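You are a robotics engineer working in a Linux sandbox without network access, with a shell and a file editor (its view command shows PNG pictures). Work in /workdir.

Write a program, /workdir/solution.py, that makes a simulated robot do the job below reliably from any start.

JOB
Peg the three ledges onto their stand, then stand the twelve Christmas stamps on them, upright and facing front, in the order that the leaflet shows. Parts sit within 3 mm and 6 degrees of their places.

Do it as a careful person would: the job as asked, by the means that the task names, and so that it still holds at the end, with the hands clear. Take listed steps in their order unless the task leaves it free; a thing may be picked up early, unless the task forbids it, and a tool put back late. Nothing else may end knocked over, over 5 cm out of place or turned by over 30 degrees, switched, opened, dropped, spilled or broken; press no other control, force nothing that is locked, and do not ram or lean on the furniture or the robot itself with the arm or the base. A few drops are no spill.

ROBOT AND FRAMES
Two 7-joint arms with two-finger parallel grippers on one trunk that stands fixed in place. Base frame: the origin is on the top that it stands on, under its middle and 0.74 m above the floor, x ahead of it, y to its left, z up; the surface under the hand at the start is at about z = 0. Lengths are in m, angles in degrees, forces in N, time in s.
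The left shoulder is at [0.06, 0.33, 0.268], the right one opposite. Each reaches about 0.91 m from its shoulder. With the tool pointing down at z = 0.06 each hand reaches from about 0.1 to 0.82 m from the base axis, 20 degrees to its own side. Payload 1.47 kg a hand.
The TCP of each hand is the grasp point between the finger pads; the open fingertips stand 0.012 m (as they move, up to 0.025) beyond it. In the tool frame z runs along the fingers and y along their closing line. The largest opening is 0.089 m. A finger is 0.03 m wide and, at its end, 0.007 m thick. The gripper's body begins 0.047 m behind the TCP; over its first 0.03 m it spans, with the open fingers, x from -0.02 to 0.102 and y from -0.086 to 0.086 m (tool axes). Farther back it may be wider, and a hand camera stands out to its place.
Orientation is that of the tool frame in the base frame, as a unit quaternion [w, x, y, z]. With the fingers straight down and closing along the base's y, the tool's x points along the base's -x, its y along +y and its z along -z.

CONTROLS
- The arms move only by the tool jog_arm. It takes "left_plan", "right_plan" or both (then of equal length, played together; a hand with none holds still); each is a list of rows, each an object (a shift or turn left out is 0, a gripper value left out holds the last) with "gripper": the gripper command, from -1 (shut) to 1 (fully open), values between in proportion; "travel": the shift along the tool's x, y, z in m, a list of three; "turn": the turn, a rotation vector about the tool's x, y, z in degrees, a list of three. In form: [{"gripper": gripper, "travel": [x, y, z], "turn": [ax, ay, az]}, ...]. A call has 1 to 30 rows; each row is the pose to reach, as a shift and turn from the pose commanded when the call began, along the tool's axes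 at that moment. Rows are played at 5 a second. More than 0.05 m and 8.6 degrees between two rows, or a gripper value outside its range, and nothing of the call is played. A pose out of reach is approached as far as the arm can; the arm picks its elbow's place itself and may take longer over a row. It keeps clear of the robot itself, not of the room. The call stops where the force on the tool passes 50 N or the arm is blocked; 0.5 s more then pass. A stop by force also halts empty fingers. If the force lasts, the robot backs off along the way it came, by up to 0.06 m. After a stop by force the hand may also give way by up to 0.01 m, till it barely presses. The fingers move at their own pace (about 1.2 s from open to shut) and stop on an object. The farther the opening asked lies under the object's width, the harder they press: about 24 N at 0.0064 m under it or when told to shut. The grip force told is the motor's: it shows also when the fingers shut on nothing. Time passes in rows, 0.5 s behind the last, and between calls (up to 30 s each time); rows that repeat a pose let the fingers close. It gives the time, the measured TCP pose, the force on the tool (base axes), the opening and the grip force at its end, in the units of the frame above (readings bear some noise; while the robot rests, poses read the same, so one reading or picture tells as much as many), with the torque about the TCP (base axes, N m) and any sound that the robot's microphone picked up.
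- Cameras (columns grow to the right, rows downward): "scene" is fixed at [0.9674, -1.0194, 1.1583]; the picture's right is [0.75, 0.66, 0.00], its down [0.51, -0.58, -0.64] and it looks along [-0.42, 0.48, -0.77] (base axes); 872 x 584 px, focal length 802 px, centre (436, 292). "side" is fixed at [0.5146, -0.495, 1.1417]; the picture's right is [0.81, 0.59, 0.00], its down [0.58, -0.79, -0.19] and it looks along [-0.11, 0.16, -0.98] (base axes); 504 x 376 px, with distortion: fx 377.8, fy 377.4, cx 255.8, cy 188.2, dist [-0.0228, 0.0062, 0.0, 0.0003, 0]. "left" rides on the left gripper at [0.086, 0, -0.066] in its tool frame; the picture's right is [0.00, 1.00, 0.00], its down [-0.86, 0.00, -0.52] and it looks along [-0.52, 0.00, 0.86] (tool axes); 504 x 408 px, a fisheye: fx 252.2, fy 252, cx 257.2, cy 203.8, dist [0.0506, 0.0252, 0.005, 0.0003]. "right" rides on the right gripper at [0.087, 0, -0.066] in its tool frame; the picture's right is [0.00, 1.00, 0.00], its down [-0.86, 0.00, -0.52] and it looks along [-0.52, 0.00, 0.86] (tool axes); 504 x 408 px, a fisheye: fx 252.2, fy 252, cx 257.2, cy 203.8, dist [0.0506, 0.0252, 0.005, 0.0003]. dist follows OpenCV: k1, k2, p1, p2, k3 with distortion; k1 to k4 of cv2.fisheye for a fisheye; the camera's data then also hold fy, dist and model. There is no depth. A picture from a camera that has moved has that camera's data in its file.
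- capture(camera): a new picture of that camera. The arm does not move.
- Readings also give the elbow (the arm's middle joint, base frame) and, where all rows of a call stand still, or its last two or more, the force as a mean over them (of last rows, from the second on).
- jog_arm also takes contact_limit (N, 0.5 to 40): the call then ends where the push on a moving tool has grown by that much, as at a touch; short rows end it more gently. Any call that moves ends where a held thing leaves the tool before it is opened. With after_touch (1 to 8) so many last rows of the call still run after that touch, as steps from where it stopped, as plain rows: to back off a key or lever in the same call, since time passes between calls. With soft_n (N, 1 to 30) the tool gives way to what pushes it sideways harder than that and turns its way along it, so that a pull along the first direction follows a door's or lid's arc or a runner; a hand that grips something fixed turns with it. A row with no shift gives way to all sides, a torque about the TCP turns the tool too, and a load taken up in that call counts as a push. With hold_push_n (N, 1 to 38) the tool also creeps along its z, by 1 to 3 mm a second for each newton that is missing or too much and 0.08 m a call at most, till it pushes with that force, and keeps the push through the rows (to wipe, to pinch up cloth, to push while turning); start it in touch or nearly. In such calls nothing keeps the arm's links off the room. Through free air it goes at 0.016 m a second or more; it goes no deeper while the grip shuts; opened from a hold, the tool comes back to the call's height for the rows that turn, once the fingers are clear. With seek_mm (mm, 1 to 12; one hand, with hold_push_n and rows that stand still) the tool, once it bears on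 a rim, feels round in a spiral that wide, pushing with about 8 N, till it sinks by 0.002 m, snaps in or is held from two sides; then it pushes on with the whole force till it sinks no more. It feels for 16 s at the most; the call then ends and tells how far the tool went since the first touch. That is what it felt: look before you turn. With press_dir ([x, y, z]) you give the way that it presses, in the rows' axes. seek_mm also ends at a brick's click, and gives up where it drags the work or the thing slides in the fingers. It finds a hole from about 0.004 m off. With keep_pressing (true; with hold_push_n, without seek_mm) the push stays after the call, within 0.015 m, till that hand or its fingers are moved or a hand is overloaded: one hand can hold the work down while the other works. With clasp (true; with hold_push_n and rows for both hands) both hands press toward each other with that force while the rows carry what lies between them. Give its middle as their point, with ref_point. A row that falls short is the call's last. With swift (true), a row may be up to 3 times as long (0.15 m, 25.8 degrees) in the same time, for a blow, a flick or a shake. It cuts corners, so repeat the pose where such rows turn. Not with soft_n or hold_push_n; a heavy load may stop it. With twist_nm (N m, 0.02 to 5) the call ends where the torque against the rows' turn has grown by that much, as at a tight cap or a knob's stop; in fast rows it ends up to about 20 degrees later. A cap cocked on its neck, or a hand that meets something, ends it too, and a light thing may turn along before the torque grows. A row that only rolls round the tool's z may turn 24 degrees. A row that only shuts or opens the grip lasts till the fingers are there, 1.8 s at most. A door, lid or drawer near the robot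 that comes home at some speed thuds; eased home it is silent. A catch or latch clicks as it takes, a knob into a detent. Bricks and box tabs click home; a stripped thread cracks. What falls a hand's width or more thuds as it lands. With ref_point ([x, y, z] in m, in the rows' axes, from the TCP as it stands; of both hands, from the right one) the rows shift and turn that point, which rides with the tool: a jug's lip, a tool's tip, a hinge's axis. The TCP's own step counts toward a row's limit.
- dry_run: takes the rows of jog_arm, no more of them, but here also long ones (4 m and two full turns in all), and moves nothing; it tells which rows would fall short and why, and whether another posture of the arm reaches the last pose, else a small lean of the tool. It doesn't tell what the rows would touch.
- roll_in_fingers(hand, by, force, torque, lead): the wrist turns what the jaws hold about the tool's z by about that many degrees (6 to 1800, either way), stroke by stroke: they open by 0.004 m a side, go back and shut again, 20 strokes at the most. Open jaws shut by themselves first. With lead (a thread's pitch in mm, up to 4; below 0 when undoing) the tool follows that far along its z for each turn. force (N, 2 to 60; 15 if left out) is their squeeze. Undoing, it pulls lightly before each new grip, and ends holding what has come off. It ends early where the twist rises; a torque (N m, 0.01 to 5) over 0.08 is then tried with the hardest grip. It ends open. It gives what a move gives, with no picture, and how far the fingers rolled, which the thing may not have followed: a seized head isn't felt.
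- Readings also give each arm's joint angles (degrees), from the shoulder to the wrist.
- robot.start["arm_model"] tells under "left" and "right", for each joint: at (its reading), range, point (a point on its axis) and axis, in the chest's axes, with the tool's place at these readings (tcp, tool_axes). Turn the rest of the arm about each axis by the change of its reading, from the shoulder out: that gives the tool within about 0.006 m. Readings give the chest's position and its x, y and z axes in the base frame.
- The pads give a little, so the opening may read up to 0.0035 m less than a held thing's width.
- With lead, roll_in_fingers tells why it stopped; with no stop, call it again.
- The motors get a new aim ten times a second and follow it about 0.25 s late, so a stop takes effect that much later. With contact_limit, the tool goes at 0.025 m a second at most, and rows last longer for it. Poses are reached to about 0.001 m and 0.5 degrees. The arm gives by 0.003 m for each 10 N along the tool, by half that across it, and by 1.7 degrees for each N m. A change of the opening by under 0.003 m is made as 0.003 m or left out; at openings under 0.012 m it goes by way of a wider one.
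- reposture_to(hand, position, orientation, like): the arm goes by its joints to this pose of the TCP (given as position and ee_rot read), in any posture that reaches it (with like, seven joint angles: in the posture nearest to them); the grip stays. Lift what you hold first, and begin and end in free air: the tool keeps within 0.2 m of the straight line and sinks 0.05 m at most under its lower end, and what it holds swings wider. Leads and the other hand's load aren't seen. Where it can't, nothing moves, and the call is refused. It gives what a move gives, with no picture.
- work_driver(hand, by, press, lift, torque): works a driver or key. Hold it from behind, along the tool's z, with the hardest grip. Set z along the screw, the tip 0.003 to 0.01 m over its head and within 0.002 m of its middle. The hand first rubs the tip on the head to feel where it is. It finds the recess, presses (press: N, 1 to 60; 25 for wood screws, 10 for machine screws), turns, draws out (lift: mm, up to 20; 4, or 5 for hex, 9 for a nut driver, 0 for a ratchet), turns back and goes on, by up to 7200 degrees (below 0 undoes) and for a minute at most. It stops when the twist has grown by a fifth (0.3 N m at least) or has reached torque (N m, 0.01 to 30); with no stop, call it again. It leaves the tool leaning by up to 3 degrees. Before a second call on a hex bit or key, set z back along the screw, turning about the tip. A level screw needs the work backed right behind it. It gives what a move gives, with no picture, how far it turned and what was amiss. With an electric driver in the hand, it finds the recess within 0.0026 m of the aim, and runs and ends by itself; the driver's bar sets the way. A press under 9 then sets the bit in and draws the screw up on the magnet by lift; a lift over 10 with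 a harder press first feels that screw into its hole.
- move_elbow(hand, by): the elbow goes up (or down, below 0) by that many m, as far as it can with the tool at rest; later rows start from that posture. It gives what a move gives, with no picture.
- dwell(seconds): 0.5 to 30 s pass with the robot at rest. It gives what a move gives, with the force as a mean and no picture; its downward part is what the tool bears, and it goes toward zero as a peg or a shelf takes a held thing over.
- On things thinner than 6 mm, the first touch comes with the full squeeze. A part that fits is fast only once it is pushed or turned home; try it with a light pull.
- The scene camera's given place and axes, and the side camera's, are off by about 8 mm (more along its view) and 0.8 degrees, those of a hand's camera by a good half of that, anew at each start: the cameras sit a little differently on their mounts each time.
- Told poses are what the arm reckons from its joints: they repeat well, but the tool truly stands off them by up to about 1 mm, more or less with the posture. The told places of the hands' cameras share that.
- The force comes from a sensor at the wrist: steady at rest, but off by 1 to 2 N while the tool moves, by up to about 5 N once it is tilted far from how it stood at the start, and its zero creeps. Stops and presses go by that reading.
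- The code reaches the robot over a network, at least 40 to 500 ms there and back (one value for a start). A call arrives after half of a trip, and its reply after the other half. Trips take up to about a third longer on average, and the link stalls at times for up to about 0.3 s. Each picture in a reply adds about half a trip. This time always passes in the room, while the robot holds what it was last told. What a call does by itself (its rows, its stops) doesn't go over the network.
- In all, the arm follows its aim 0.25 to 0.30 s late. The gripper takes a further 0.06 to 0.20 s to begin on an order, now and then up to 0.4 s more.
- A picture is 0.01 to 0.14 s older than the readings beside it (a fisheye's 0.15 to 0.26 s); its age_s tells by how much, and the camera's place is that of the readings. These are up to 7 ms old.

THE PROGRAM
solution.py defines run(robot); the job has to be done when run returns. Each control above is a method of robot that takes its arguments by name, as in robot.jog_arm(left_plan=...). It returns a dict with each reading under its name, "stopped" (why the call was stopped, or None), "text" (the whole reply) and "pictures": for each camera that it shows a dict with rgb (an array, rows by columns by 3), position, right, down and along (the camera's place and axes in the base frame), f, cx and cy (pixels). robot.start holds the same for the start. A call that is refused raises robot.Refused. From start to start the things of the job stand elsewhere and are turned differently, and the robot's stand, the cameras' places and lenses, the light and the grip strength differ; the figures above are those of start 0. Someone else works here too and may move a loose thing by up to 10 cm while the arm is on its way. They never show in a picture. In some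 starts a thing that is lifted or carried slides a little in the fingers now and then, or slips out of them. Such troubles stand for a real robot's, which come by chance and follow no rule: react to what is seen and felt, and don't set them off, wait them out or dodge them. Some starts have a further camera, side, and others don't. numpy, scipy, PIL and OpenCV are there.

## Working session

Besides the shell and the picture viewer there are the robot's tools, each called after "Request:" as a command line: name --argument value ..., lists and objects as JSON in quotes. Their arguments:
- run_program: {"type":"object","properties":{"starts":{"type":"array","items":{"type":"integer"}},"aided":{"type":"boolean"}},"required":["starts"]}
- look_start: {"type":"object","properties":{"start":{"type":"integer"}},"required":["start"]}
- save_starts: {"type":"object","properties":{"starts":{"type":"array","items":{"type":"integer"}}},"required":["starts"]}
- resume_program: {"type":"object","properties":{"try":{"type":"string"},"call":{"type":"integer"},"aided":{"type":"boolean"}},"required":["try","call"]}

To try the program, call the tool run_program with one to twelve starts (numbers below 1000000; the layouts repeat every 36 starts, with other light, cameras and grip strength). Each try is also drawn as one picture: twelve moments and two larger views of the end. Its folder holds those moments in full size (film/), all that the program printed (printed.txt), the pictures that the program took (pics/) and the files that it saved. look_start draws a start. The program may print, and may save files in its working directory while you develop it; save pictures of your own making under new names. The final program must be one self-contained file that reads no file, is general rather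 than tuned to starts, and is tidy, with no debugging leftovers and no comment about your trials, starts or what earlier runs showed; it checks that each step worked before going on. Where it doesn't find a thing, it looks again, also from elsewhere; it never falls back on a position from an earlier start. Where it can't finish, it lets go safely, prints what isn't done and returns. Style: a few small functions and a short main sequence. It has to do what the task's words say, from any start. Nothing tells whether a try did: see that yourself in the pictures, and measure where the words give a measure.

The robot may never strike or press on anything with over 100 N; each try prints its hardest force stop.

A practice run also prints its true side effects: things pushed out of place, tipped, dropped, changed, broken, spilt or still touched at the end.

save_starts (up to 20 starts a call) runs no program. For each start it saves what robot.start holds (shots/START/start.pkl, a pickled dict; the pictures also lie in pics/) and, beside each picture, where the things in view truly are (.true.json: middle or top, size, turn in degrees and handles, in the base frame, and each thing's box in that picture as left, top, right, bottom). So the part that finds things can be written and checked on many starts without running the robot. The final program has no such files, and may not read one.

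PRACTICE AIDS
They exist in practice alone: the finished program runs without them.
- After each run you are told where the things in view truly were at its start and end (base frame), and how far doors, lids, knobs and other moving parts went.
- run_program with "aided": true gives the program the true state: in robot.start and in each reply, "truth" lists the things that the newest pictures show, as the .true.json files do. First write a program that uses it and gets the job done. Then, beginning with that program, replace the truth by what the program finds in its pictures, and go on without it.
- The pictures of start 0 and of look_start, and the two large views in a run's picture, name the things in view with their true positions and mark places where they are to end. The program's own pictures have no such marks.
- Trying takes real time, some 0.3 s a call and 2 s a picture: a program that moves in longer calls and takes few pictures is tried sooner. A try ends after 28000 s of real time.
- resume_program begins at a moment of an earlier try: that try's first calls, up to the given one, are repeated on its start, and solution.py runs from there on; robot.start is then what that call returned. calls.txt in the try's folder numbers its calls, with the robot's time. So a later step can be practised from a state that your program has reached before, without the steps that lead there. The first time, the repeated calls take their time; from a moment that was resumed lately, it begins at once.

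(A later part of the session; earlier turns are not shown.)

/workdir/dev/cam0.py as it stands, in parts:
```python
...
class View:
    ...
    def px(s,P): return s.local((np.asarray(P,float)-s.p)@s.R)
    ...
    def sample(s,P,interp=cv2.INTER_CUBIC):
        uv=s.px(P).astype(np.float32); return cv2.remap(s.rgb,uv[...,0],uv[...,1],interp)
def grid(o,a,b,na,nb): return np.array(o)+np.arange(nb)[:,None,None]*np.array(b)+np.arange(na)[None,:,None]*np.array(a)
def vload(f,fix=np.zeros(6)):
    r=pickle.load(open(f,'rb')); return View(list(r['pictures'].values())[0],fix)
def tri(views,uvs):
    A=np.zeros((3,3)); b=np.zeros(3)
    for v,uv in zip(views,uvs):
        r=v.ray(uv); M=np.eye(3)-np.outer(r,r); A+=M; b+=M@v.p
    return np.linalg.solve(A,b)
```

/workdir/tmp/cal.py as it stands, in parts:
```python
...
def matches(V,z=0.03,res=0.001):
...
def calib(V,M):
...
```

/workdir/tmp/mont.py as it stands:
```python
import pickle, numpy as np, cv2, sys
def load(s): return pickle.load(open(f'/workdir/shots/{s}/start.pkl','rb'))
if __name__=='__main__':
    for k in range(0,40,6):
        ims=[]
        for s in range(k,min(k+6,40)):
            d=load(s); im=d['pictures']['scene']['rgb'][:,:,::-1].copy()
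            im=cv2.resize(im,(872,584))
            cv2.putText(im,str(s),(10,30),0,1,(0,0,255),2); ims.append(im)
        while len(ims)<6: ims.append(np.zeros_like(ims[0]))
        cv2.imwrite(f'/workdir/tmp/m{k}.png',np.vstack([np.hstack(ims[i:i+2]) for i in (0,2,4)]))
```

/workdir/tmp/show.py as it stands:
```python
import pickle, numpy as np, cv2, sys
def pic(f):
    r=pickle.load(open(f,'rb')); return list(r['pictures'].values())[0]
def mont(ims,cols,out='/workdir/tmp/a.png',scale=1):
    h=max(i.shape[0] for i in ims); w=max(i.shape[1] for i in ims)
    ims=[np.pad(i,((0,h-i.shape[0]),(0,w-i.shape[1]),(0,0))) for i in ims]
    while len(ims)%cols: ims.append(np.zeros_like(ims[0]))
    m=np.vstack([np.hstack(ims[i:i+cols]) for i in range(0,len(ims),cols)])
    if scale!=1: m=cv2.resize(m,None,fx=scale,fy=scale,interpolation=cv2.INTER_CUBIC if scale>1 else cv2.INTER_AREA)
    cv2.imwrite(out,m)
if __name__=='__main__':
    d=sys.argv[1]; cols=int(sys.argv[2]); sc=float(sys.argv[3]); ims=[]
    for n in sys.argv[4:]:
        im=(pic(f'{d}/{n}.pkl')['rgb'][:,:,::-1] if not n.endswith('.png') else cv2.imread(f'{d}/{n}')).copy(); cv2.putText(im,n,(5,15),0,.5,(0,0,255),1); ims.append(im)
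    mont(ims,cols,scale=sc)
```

```bash
cd /workdir; cut -c1-170 runs/006_start2/printed.txt | head -48; python3 - <<'EOF'
import sys; sys.path[:0]=['/workdir/tmp','/workdir/dev']
from cal import *
V=[vload(f'runs/006_start2/c{i}.pkl') for i in range(15)]
M=matches(V); x=calib(V,M); np.save('tmp/fix006.npy',x)
EOF
python3 tmp/show.py runs/006_start2 4 1 c15 c16 c17 c14 l0 l1 l2 l3
```

```text
left t=2.8 p [0.4003 0.2493 0.3   ] err mm [ 0.3 -0.7  0. ] deg [0. 0. 0.] q [14.3, -25.2, -0.8, 129.4, -0.3, 75.9, -166.4] F [-0.1 -0.1  0. ] T [ 0.   -0.03  0.  ] open 
right t=5.9 p [ 0.42   -0.3997  0.3   ] err mm [0.  0.3 0. ] deg [ 0.16  0.   -0.03] q [-40.2, -24.3, 24.2, 126.5, 10.1, 76.1, 68.6] F [ 0.3 -0.2 -0.2] T [0.04 0.05 0.  ]
right t=8.9 p [ 0.42   -0.3153  0.3   ] err mm [ 0.  -0.3  0. ] deg [-0.34 -0.34  0.11] q [-19.8, -24.8, 18.4, 127.9, 7.6, 75.7, -4.9] F [ 0.3 -0.1  0.2] T [0.01 0.02 0. 
    [ 0.5057 -0.3149  0.3665] [-0.5133 -0.0049 -0.8582] [ 0.0013 -1.      0.0051] 0.227 
    [ 0.5058 -0.3149  0.3665] [-0.5132 -0.0046 -0.8582] [ 8.e-04 -1.e+00  5.e-03] 0.227 
   dwell 10.2 [ 0.4202 -0.3153  0.3   ] [0.002, 1.0, -0.001, 0.003] [-19.8, -24.8, 18.4, 127.8, 7.6, 75.7, -4.8]
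    [ 0.5058 -0.3151  0.3666] [-0.5133 -0.0037 -0.8582] [-5.0e-04 -1.0e+00  4.7e-03] 0.212 
   dwell 11.4 [ 0.4202 -0.3153  0.3   ] [0.002, 1.0, -0.001, 0.003] [-19.8, -24.8, 18.4, 127.8, 7.6, 75.7, -4.8]
    [ 0.5058 -0.3151  0.3666] [-0.5133 -0.0036 -0.8582] [-5.0e-04 -1.0e+00  4.6e-03] 0.197 
   dwell 12.6 [ 0.4202 -0.3153  0.3   ] [0.002, 1.0, -0.001, 0.003] [-19.8, -24.8, 18.4, 127.8, 7.6, 75.7, -4.8]
right t=14.6 p [ 0.4496 -0.5498  0.1992] err mm [-0.4  0.2 -0.8] deg [0.1  0.57 0.5 ] q [-18.6, -15.8, -14.4, 147.1, 28.2, 26.1, -56.8] F [0.5 0.1 1.1] T [-0.02  0.14 -0.
    [ 0.4918 -0.5494  0.2989] [-3.070e-02  7.000e-04 -9.995e-01] [ 0.0076 -1.     -0.001 ] 0.213 
    [ 0.4918 -0.5494  0.2991] [-2.990e-02 -6.000e-04 -9.996e-01] [ 7.4e-03 -1.0e+00  4.0e-04] 0.217 
   dwell 15.9 [ 0.4495 -0.5496  0.1991] [-0.001, 0.967, 0.003, 0.254] [-18.6, -15.9, -14.3, 147.2, 28.2, 25.9, -56.7]
    [ 0.4918 -0.5493  0.299 ] [-2.990e-02 -7.000e-04 -9.996e-01] [ 7.e-03 -1.e+00  5.e-04] 0.222 
   dwell 17.1 [ 0.4495 -0.5496  0.1991] [-0.001, 0.967, 0.003, 0.254] [-18.6, -15.9, -14.3, 147.2, 28.2, 25.9, -56.7]
    [ 0.4918 -0.5493  0.299 ] [-2.990e-02 -7.000e-04 -9.996e-01] [ 7.e-03 -1.e+00  5.e-04] 0.22 
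   dwell 18.3 [ 0.4495 -0.5496  0.1991] [-0.001, 0.967, 0.003, 0.254] [-18.6, -15.9, -14.3, 147.2, 28.2, 25.9, -56.7]
step [0.001, 0, 0] [ 0.4513 -0.5495  0.199 ] [-0.001, 0.967, 0.003, 0.254]
step [0.001, 0, 0] [ 0.4512 -0.5495  0.199 ] [-0.001, 0.967, 0.003, 0.254]
step [0.001, 0, 0] [ 0.4529 -0.5498  0.1989] [-0.001, 0.967, 0.003, 0.254]
step [-0.001, 0, 0] [ 0.4519 -0.5492  0.1989] [-0.001, 0.967, 0.003, 0.254]
step [-0.001, 0, 0] [ 0.4512 -0.5494  0.1989] [-0.001, 0.967, 0.003, 0.254]
step [0, 0.0005, 0] [ 0.4509 -0.5491  0.1992] [-0.001, 0.967, 0.003, 0.254]
step [0, 0.0005, 0] [ 0.4501 -0.5483  0.1991] [-0.001, 0.967, 0.003, 0.254]
step [0, -0.0005, 0] [ 0.4511 -0.5493  0.1991] [-0.001, 0.967, 0.003, 0.254]
step [0, -0.0005, 0] [ 0.4511 -0.5493  0.1991] [-0.001, 0.967, 0.003, 0.254]
turn 0.2 [ 0.451  -0.5493  0.1991] [-0.003, 0.966, -0.002, 0.257] [-0.002  -1.     -0.0051] [-18.3, -15.8, -14.5, 147.3, 28.9, 25.5, -56.7]
turn 0.2 [ 0.451  -0.5493  0.199 ] [-0.003, 0.966, -0.002, 0.257] [-0.002  -1.     -0.0051] [-18.3, -15.8, -14.5, 147.3, 28.9, 25.5, -56.7]
turn 0.2 [ 0.451  -0.5493  0.199 ] [-0.003, 0.966, -0.002, 0.257] [-0.002  -1.     -0.0051] [-18.3, -15.8, -14.5, 147.3, 28.9, 25.5, -56.7]
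turn -0.2 [ 0.451  -0.5493  0.199 ] [-0.003, 0.966, -0.002, 0.257] [-0.002  -1.     -0.0051] [-18.3, -15.8, -14.5, 147.3, 28.9, 25.5, -56.7]
turn -0.2 [ 0.451  -0.5493  0.199 ] [-0.003, 0.966, -0.002, 0.257] [-0.002  -1.     -0.0051] [-18.3, -15.8, -14.5, 147.3, 28.9, 25.5, -56.7]
turn -0.2 [ 0.451  -0.5493  0.199 ] [-0.003, 0.966, -0.002, 0.257] [-0.002  -1.     -0.0051] [-18.3, -15.8, -14.5, 147.3, 28.9, 25.5, -56.7]
right t=39.4 p [ 0.4481 -0.3149  0.2492] err mm [-1.9  0.1 -0.8] deg [-0.57  0.23  0.11] q [-17.5, -17.1, 18.1, 130.0, 5.1, 66.6, -2.2] F [-0.2 -0.4 -0.1] T [ 0.05 -0.03 
right t=41.2 p [ 0.4503 -0.3151  0.2501] err mm [ 0.3 -0.1  0.1] deg [ 0.24  0.07 -0.08] q [-17.2, -28.6, 17.7, 143.5, 11.5, 49.5, -6.7] F [ 0.2 -0.1  0.7] T [0.   0.05 0
right t=43.9 p [ 0.451  -0.5002  0.1499] err mm [ 1.  -0.2 -0.1] deg [-0.13  0.08  0.09] q [-20.4, -11.4, -4.9, 149.5, 17.7, 24.7, -40.5] F [0.3 0.1 1. ] T [-0.02  0.08 -
right t=47.0 p [ 0.4506 -0.4993  0.1494] err mm [ 0.6  0.7 -0.6] deg [ 0.16 -0.29  0.24] q [-14.5, -1.5, -17.6, 133.6, 25.7, 51.4, -109.1] F [-0.6  0.1  1.1] T [-0.08 -0.
right t=51.7 p [ 0.4499 -0.5004  0.1501] err mm [-0.1 -0.4  0.1] deg [-0.16  0.01  0.03] q [-43.0, -11.3, 23.1, 147.5, -17.9, 28.7, 55.0] F [ 1.  -0.1  0.1] T [ 0.03  0.1
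right t=54.0 p [ 0.45   -0.5     0.1504] err mm [0.  0.  0.4] deg [ 0.38 -0.15  0.1 ] q [-41.3, 3.4, 15.2, 125.3, 5.8, 59.9, 30.6] F [-0.4 -0.4  0.3] T [ 0.05 -0.05 -0.01
right t=57.1 p [ 0.4998 -0.45    0.1493] err mm [-0.2  0.  -0.7] deg [-0.29  0.17 -0.3 ] q [-36.5, 19.5, 26.5, 105.7, -12.4, 77.3, -4.6] F [-0.4 -0.5 -0.6] T [ 0.08 -0.02
right t=59.2 p [ 0.4204 -0.4212  0.1803] err mm [ 0.4 -1.2  0.3] deg [-0.11  0.11  0.23] q [-40.0, -17.0, 24.9, 141.0, 8.5, 54.9, -21.2] F [ 0.1 -0.4 -0.2] T [0.06 0.02 0
right t=63.1 p [ 0.4001 -0.3592  0.1797] err mm [ 0.1  0.8 -0.3] deg [ 0.13  0.15 -0.11] q [-56.1, -39.9, 58.9, 146.9, 16.3, 56.1, 77.0] F [ 0.6 -0.4 -0.3] T [ 0.06  0.08
right t=65.5 p [ 0.3993 -0.2003  0.1806] err mm [-0.7 -0.3  0.6] deg [ 0.   -0.32 -0.16] q [-43.7, -35.2, 59.1, 141.0, 33.7, 63.1, 83.6] F [ 0.  -0.4  0. ] T [ 0.06  0.  
right t=69.4 p [ 0.4006 -0.1198  0.1802] err mm [0.6 0.2 0.2] deg [ 0.   -0.11  0.34] q [-26.8, -17.9, 55.8, 135.4, 17.7, 56.1, 17.3] F [ 0.2 -0.5 -0.3] T [ 0.07  0.03 -0
right t=73.3 p [ 0.3994 -0.1995  0.1796] err mm [-0.6  0.5 -0.4] deg [-0.05  0.15 -0.38] q [-5.4, -20.4, 15.8, 146.8, 31.6, 53.8, -99.2] F [-0.6 -0.1  0.7] T [-0.02 -0.09
right t=75.6 p [ 0.4008 -0.3504  0.1798] err mm [ 0.8 -0.4 -0.2] deg [0.24 0.08 0.  ] q [-18.5, -22.3, 14.3, 146.5, 6.8, 55.5, -99.1] F [ 0.3  0.  -0.3] T [ 0.    0.05 -0
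right t=79.5 p [ 0.4985 -0.0496  0.1494] err mm [-1.5  0.4 -0.6] deg [-0.11  0.11  0.  ] q [-4.7, 18.6, 40.5, 111.8, -14.8, 54.9, 43.0] F [ 0.2 -0.1 -0.1] T [ 0.02  0.04 
right t=81.8 p [ 0.4501 -0.0504  0.1498] err mm [ 0.1 -0.4 -0.2] deg [-0.22 -0.02 -0.06] q [-1.2, -2.5, 39.9, 140.7, -45.5, 23.9, 78.3] F [0.6 0.4 1.3] T [-0.04  0.16 -0.
2111 fix mm [-1.5566  1.2904  2.0286] deg [-0.2112 -0.1409  0.2293] med 0.19631823824120542 before 1.6660817968186594
```

View /workdir/tmp/a.png

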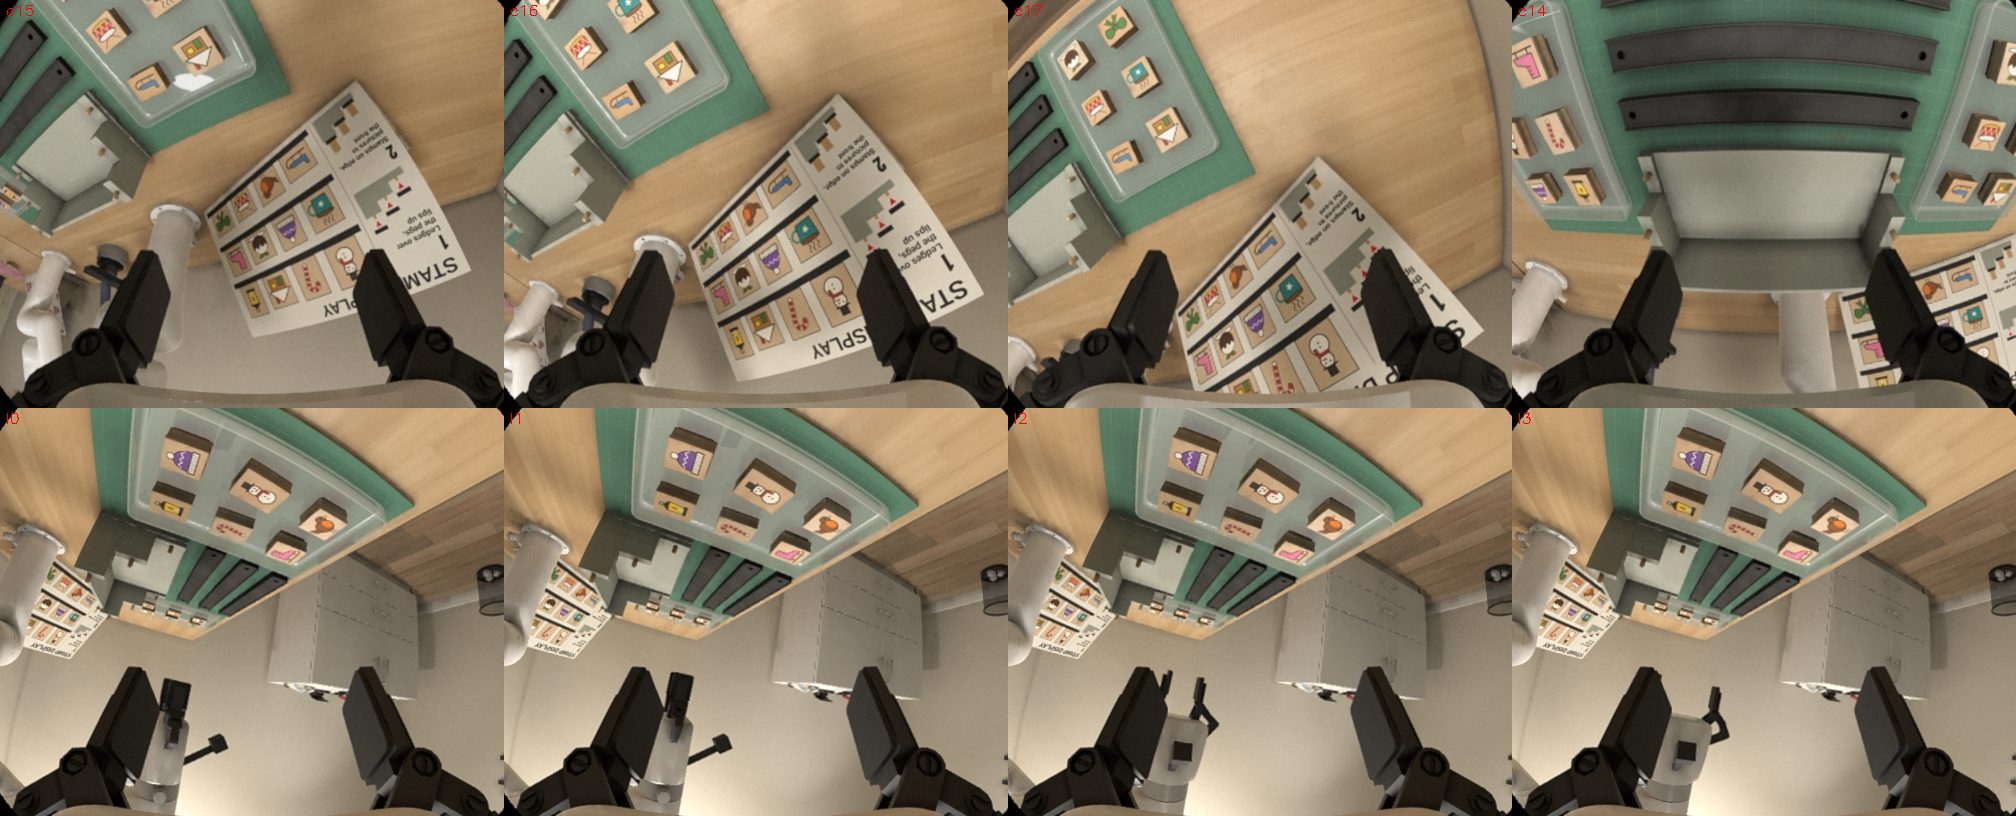

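```bash
cd /workdir; cat > tmp/m1.py <<'EOF'
import sys; sys.path[:0]=['/workdir/tmp','/workdir/dev']
from cam0 import *
from show import mont
x=np.load('tmp/fix006.npy')
V=[vload(f'runs/006_start2/c{i}.pkl',x) for i in range(18)]
C=np.array([0.327,-0.265,0])
def ticks(im,res,n):
    im=im[:,:,::-1].copy()
    return im
# vertical planes y = const through the pegs (side profile), horizontal axis x, vertical z
res=0.0002
ims=[]
for vi,dy in [(7,-0.150),(11,-0.150),(8,0.150),(10,0.150)]:
    G=grid(C+[-0.09,dy,0.145],[res,0,0],[0,0,-res],900,725)
    im=V[vi].sample(G)[:,:,::-1].copy()
    for k in range(-9,10): 
        u=int((k*0.01+0.09)/res); cv2.line(im,(u,0),(u,8),(0,0,255)); cv2.putText(im,str(k*10),(u-10,22),0,.4,(0,0,255))
    for k in range(0,15):
        w=int((0.145-k*0.01)/res); cv2.line(im,(0,w),(8,w),(0,0,255)); cv2.putText(im,str(k*10),(10,w+4),0,.4,(0,0,255))
    ims.append(im)
mont(ims,2)
EOF
python3 tmp/m1.py; cp tmp/a.png tmp/b.png;  python3 tmp/show.py runs/006_start2 4 1 c1 c2 c4 c5 c6 c7 c8 c9 c10 c11 c12 c13
```

```text
(no output)
```

View /workdir/tmp/a.png

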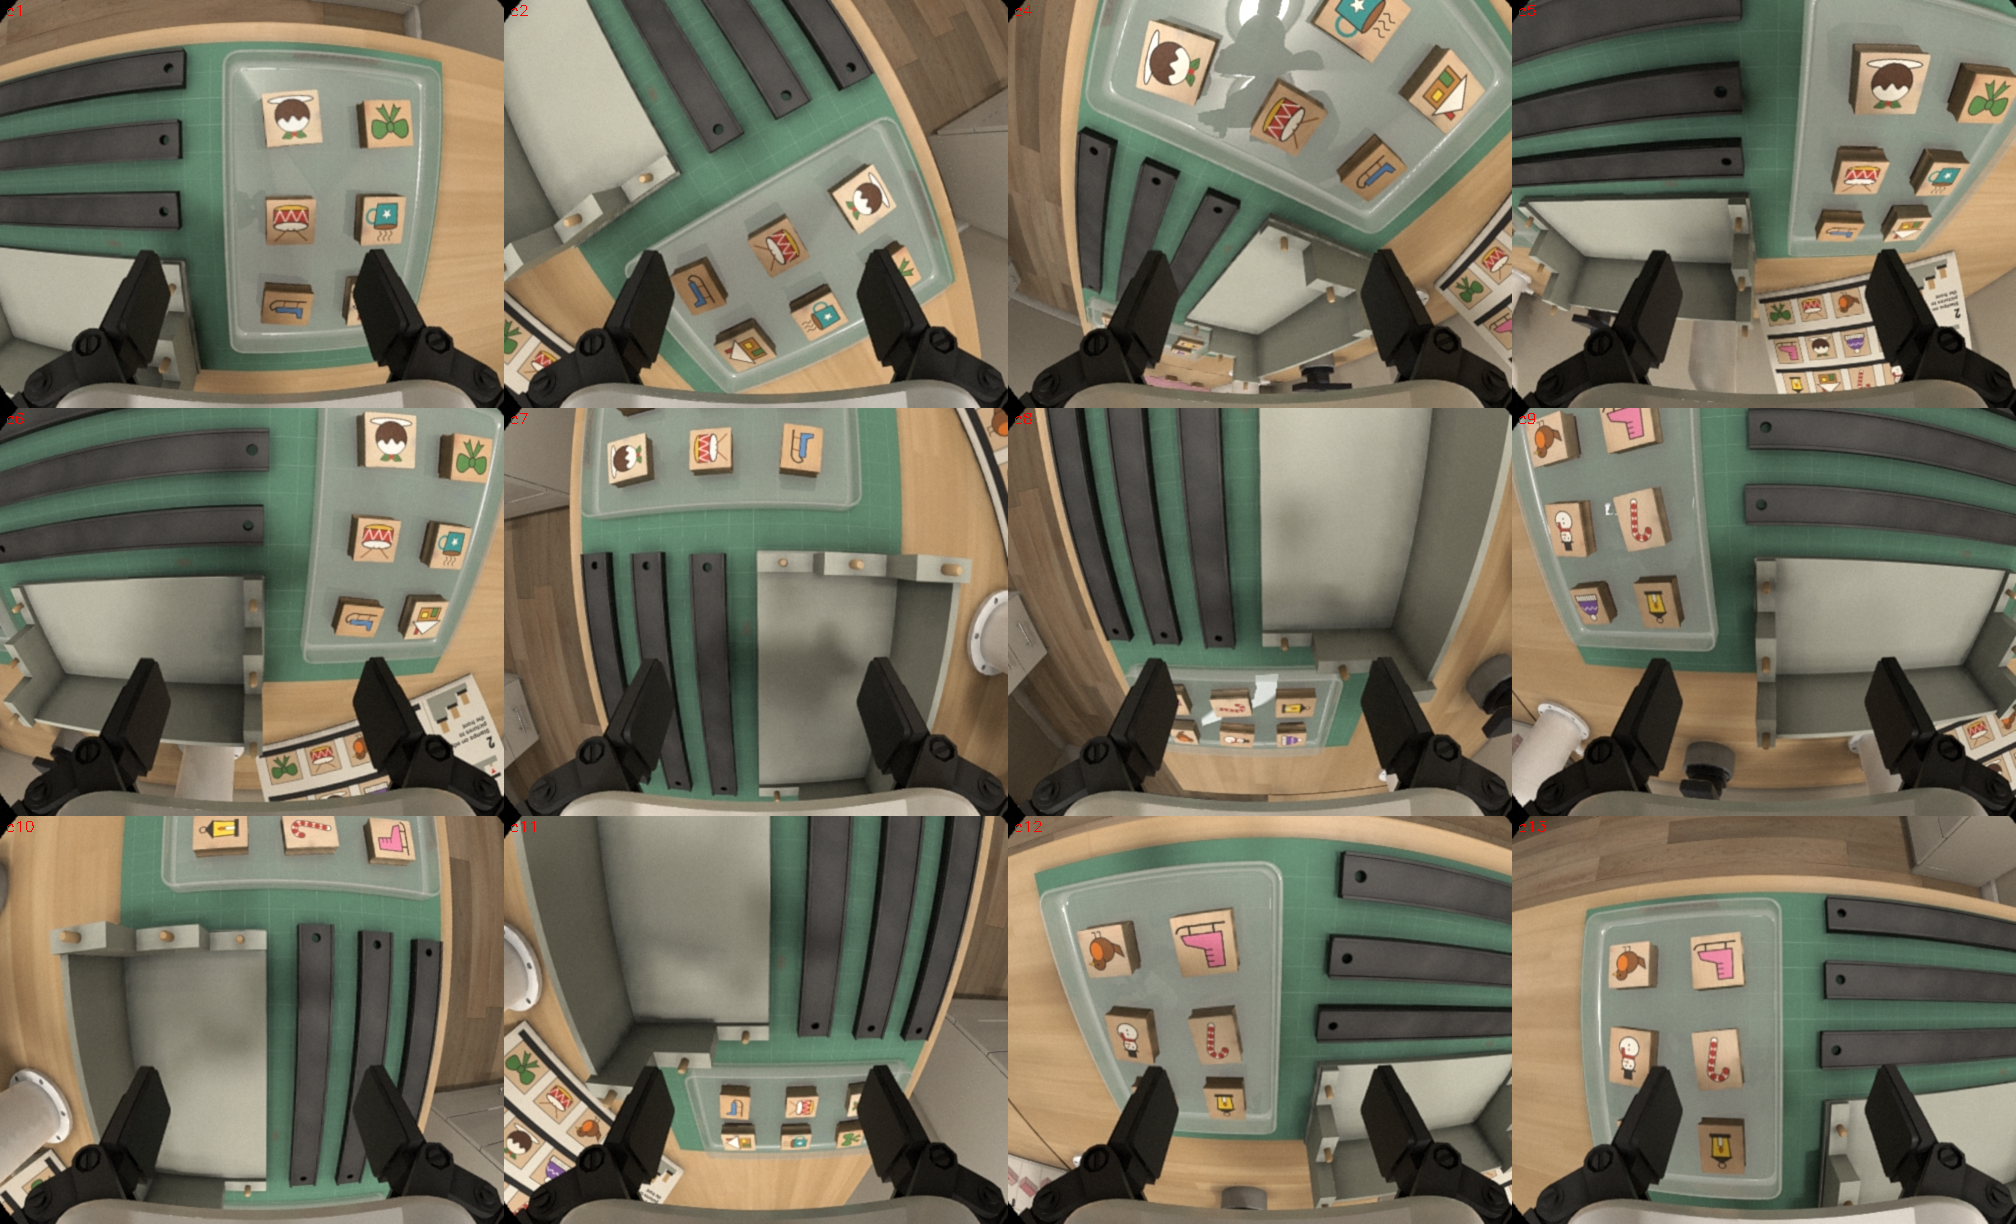

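View /workdir/tmp/b.png

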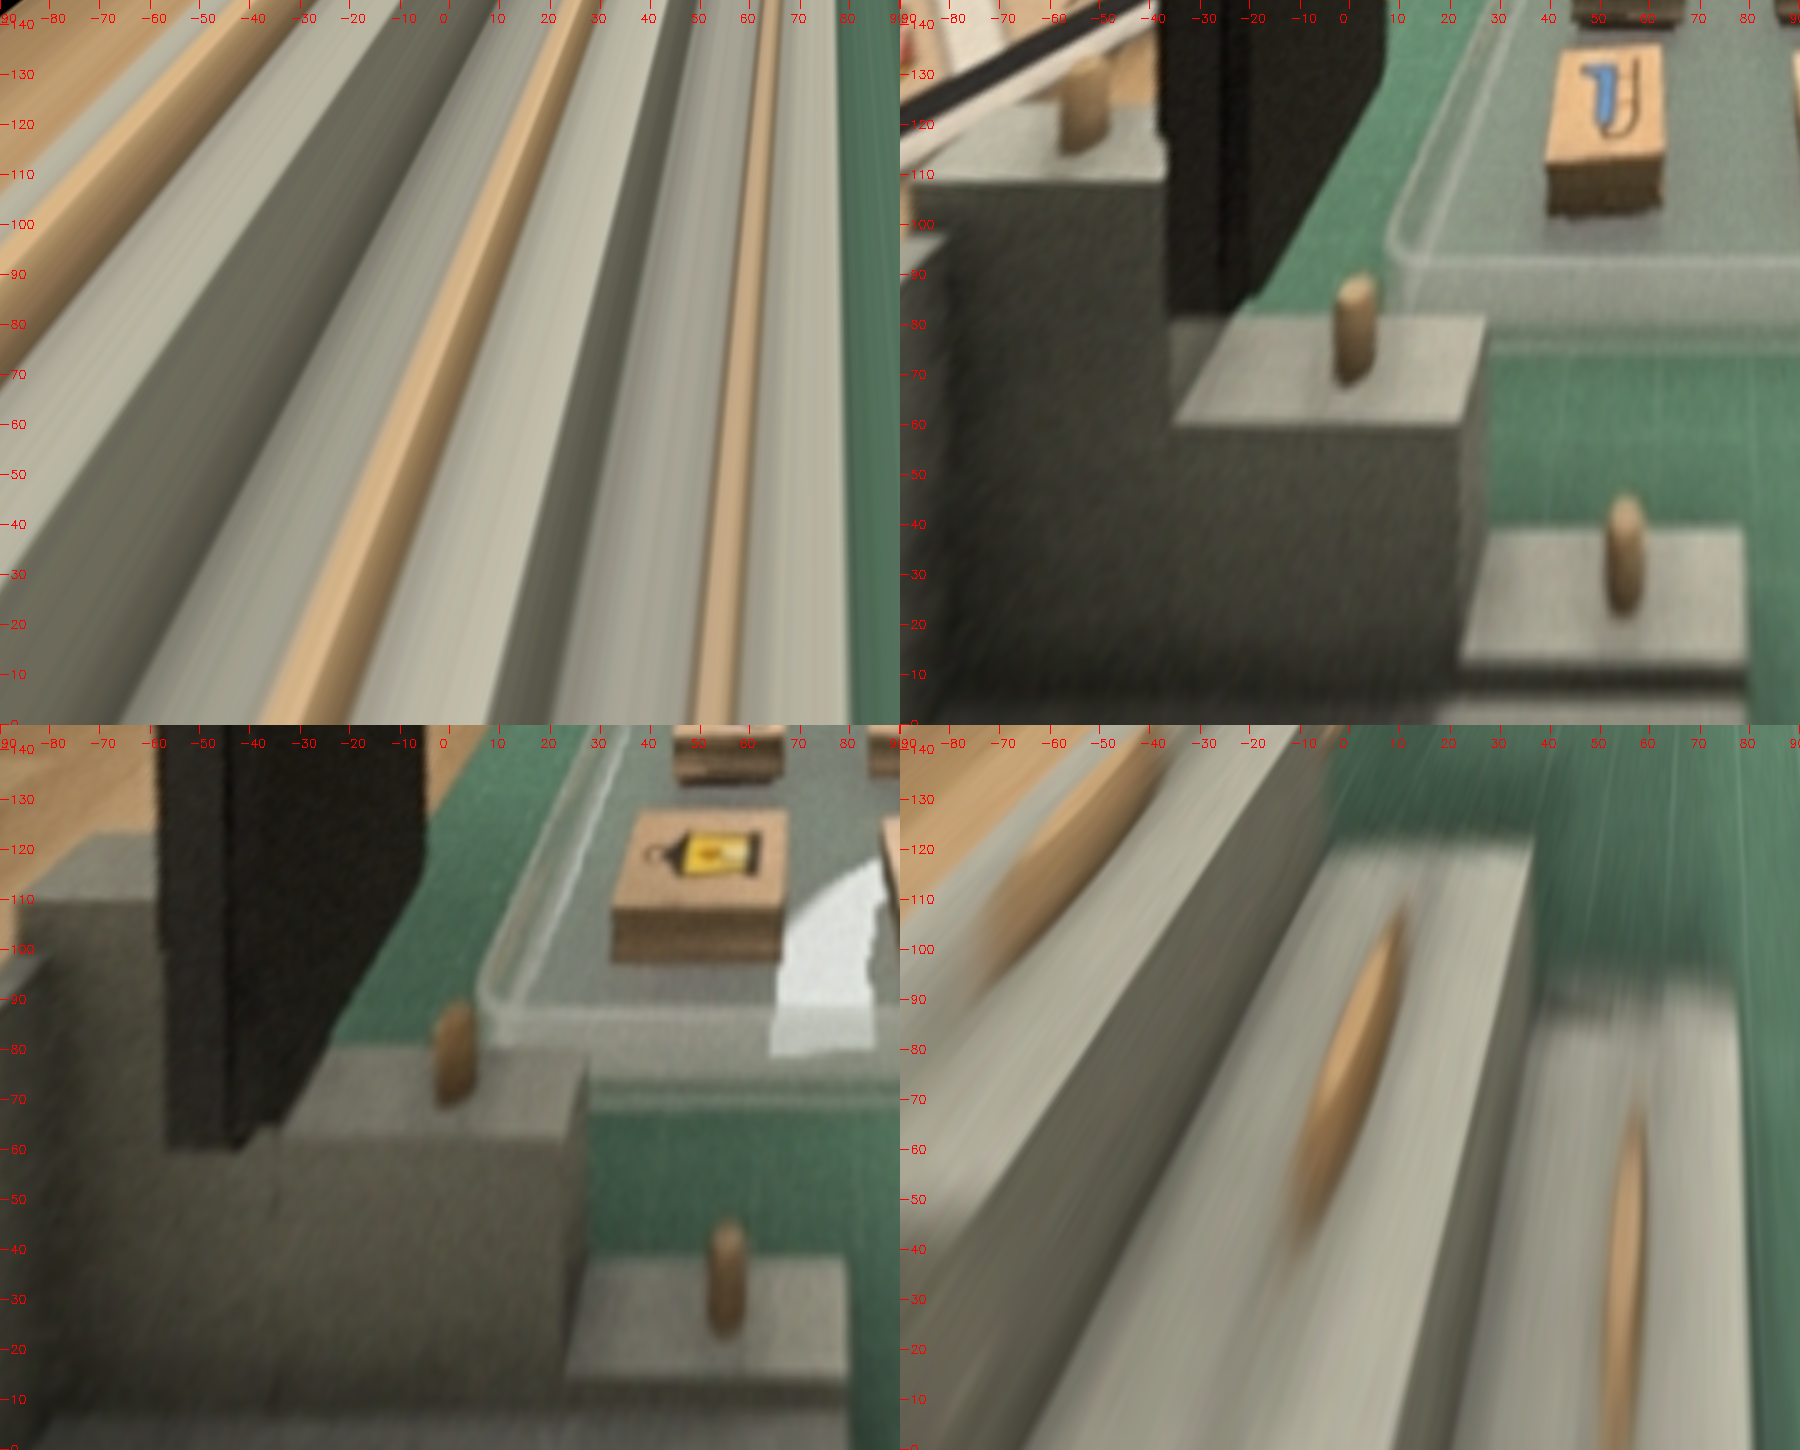

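```bash
cd /workdir; cat > tmp/m2.py <<'EOF'
import sys; sys.path[:0]=['/workdir/tmp','/workdir/dev']
from cam0 import *
from show import mont
np.set_printoptions(precision=4,suppress=True,linewidth=160)
x=np.load('tmp/fix006.npy')
V=[vload(f'runs/006_start2/c{i}.pkl',x) for i in range(18)]
# leaflet: SIFT between c15,c16,c17
sift=cv2.SIFT_create(contrastThreshold=0.02)
F=[sift.detectAndCompute(cv2.resize(cv2.cvtColor(V[i].rgb,cv2.COLOR_RGB2GRAY),None,fx=2,fy=2),None) for i in (15,16,17)]
P=[]
for a,b in ((0,1),(0,2),(1,2)):
    for m,n in cv2.BFMatcher().knnMatch(F[a][1],F[b][1],k=2):
        if m.distance<0.7*n.distance:
            ua=np.array(F[a][0][m.queryIdx].pt)/2-.25; ub=np.array(F[b][0][m.trainIdx].pt)/2-.25
            X=tri([V[15+a],V[15+b]],[ua,ub])
            if np.linalg.norm(V[15+a].px(X)-ua)<.6 and X[0]<0.28 and X[1]<-0.42 and -0.01<X[2]<0.28 and X[0]>-.2: P.append(X)
P=np.array(P); print(len(P))
for it in range(5):
    c=P.mean(0); n=np.linalg.svd(P-c)[2][2]; d=(P-c)@n; P=P[abs(d)<2*d.std()]
n*=np.sign(n[2]); print(c,n,d.std(),len(P),'az',np.degrees(np.arctan2(n[1],n[0])),'elev',np.degrees(np.arcsin(n[2])))
r=np.cross([0,0,1],n); r/=np.linalg.norm(r); u=np.cross(n,r)
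res=0.0004
o=c-r*0.24+u*0.2
G=grid(o,r*res,-u*res,1300,950)
im=V[15].sample(G)[:,:,::-1].copy(); cv2.imwrite('tmp/b.png',im)
np.savez('tmp/leaf.npz',o=o,r=r,u=u)
# ledge end, pegs from above
ims=[]
res=0.0001
for vi,c in [(1,[0.522,-0.415,0.017]),(2,[0.456,-0.411,0.017]),(6,[0.456,-0.411,0.017]),(7,[0.456,-0.411,0.017]),(7,[0.382,-0.415,0.042]),(7,[0.328,-0.415,0.087]),(10,[0.382,-0.115,0.042]),(10,[0.456,-0.111,0.017])]:
    G=grid(np.array(c)+[-.025,-.025,0],[0,res,0],[res,0,0],500,500); im=V[vi].sample(G)[:,:,::-1].copy()
    im=(255*(im/255)**.7).astype(np.uint8)
    cv2.circle(im,(250,250),47,(0,0,255)); 
    for k in range(0,500,50): cv2.line(im,(k,0),(k,8),(0,0,255)); cv2.line(im,(0,k),(8,k),(0,0,255))
    ims.append(im)
mont(ims,4)
EOF
python3 tmp/m2.py
```

```text
680
[ 0.1064 -0.6792  0.115 ] [0.7821 0.3645 0.5053] 0.0015335353873440628 550 az 24.988639999335142 elev 30.353578435942577
```

View /workdir/tmp/b.png

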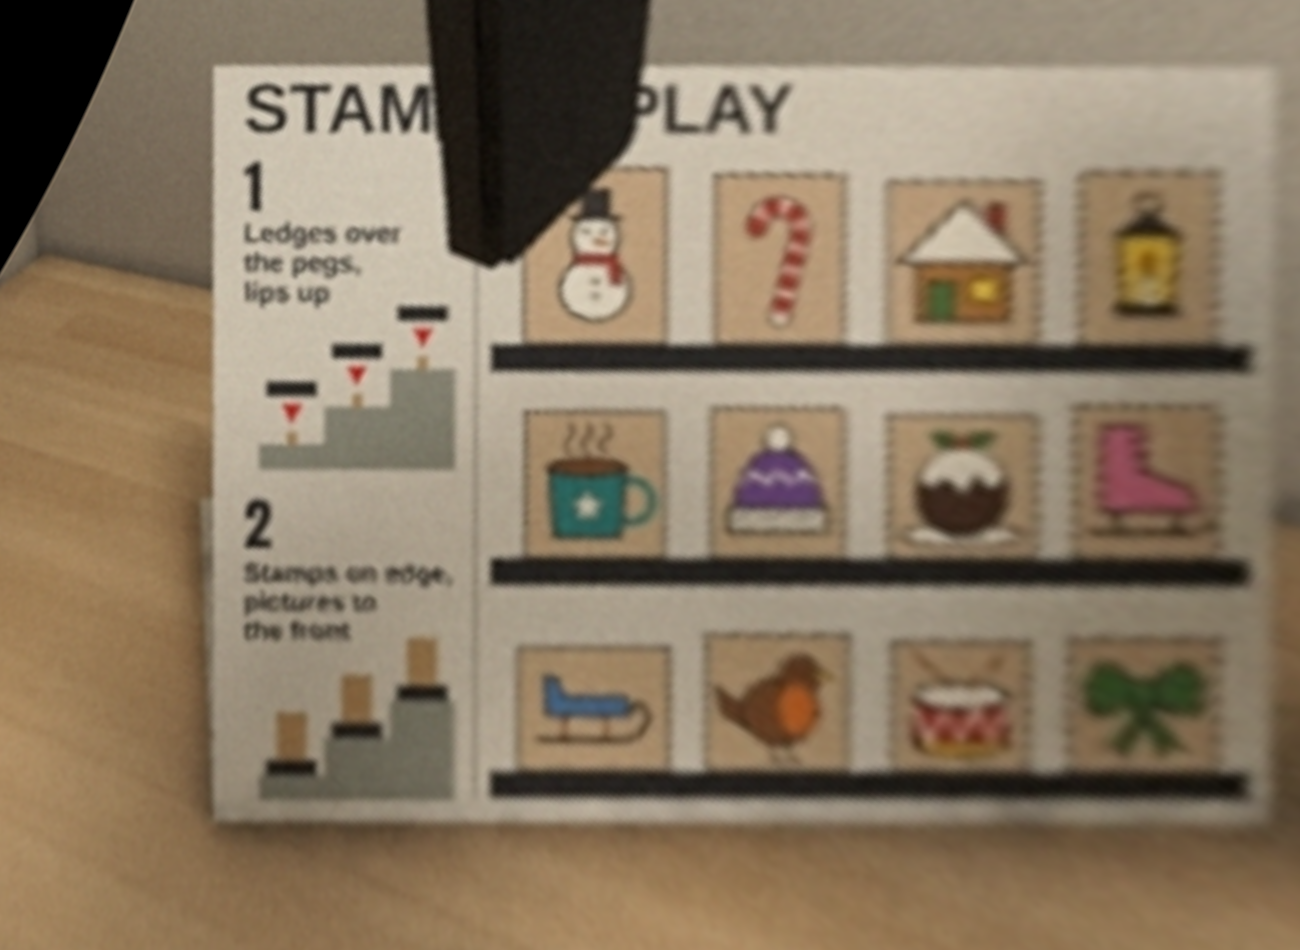

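View /workdir/tmp/a.png

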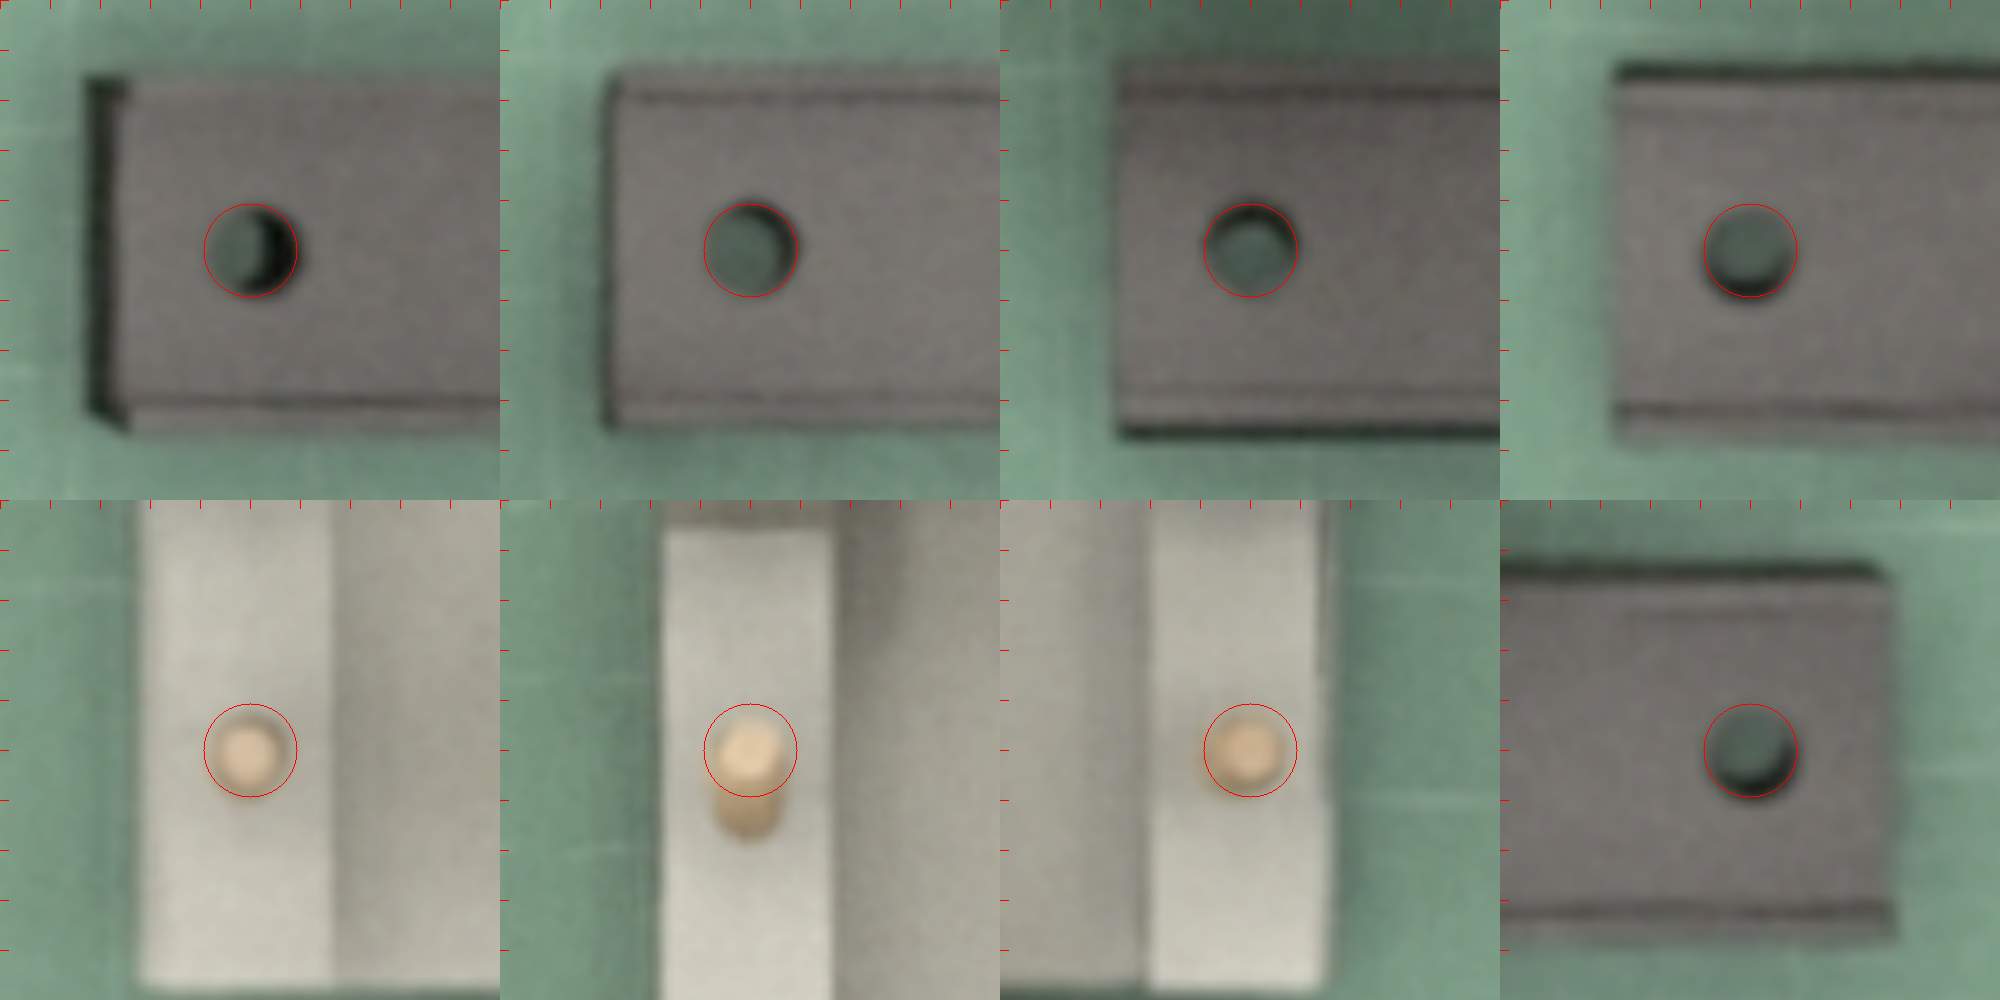

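View /workdir/runs/006_start2/film.png

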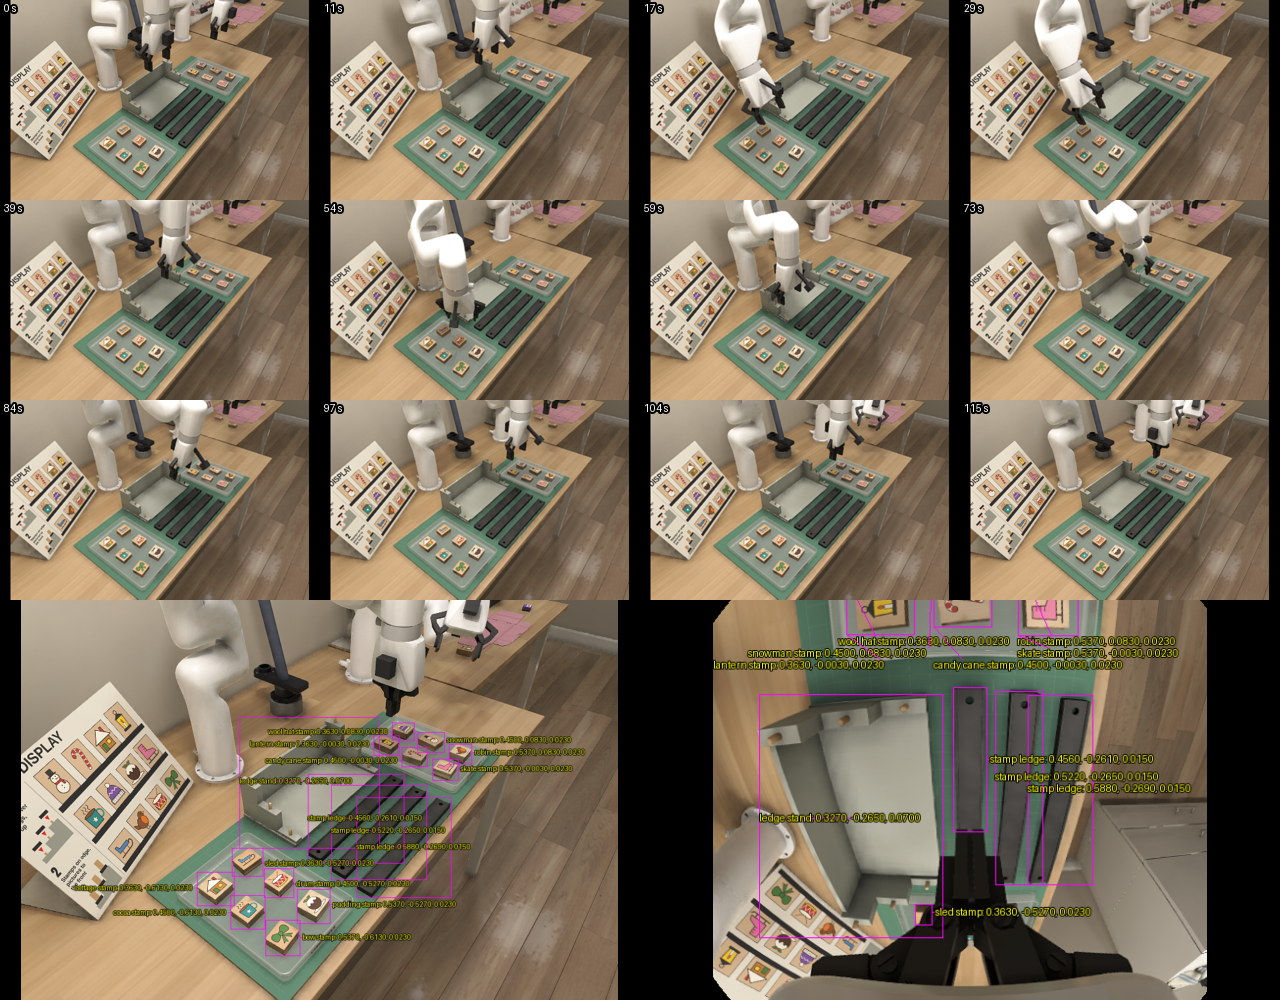

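```bash
cd /workdir; cat > tmp/m3.py <<'EOF'
import sys; sys.path[:0]=['/workdir/tmp','/workdir/dev']
from cam0 import *
from show import mont
from mont import load
import json
np.set_printoptions(precision=4,suppress=True,linewidth=160)
L=np.load('tmp/leaf.npz'); o,r,u=L['o'],L['r'],L['u']
for n,(a,b) in dict(tl=(213,66),tr=(1278,66),bl=(213,822),br=(1275,822)).items(): print(n,o+r*a*.0004-u*b*.0004-[0.327,-0.265,0])
ims=[]
for s in range(36):
    d=load(s); t=json.load(open(f'/workdir/shots/{s}/pics/000_scene.true.json'))['things']
    c=np.array([x for x in t if x['name']=='drum stamp'][0]['centre'])-[0.45,-0.527,0.023]
    G=grid(o+c,r*.0016,-u*.0016,330,230)
    im=View(d['pictures']['scene']).sample(G)[:,:,::-1].copy(); cv2.putText(im,str(s),(5,15),0,.5,(0,0,255),1); ims.append(im)
mont(ims,6)
EOF
python3 tmp/m3.py
```

```text
tl [-0.2347 -0.5915  0.2648]
tr [-0.4147 -0.2054  0.2648]
bl [-0.0962 -0.527   0.0039]
br [-0.2757 -0.142   0.0039]
```

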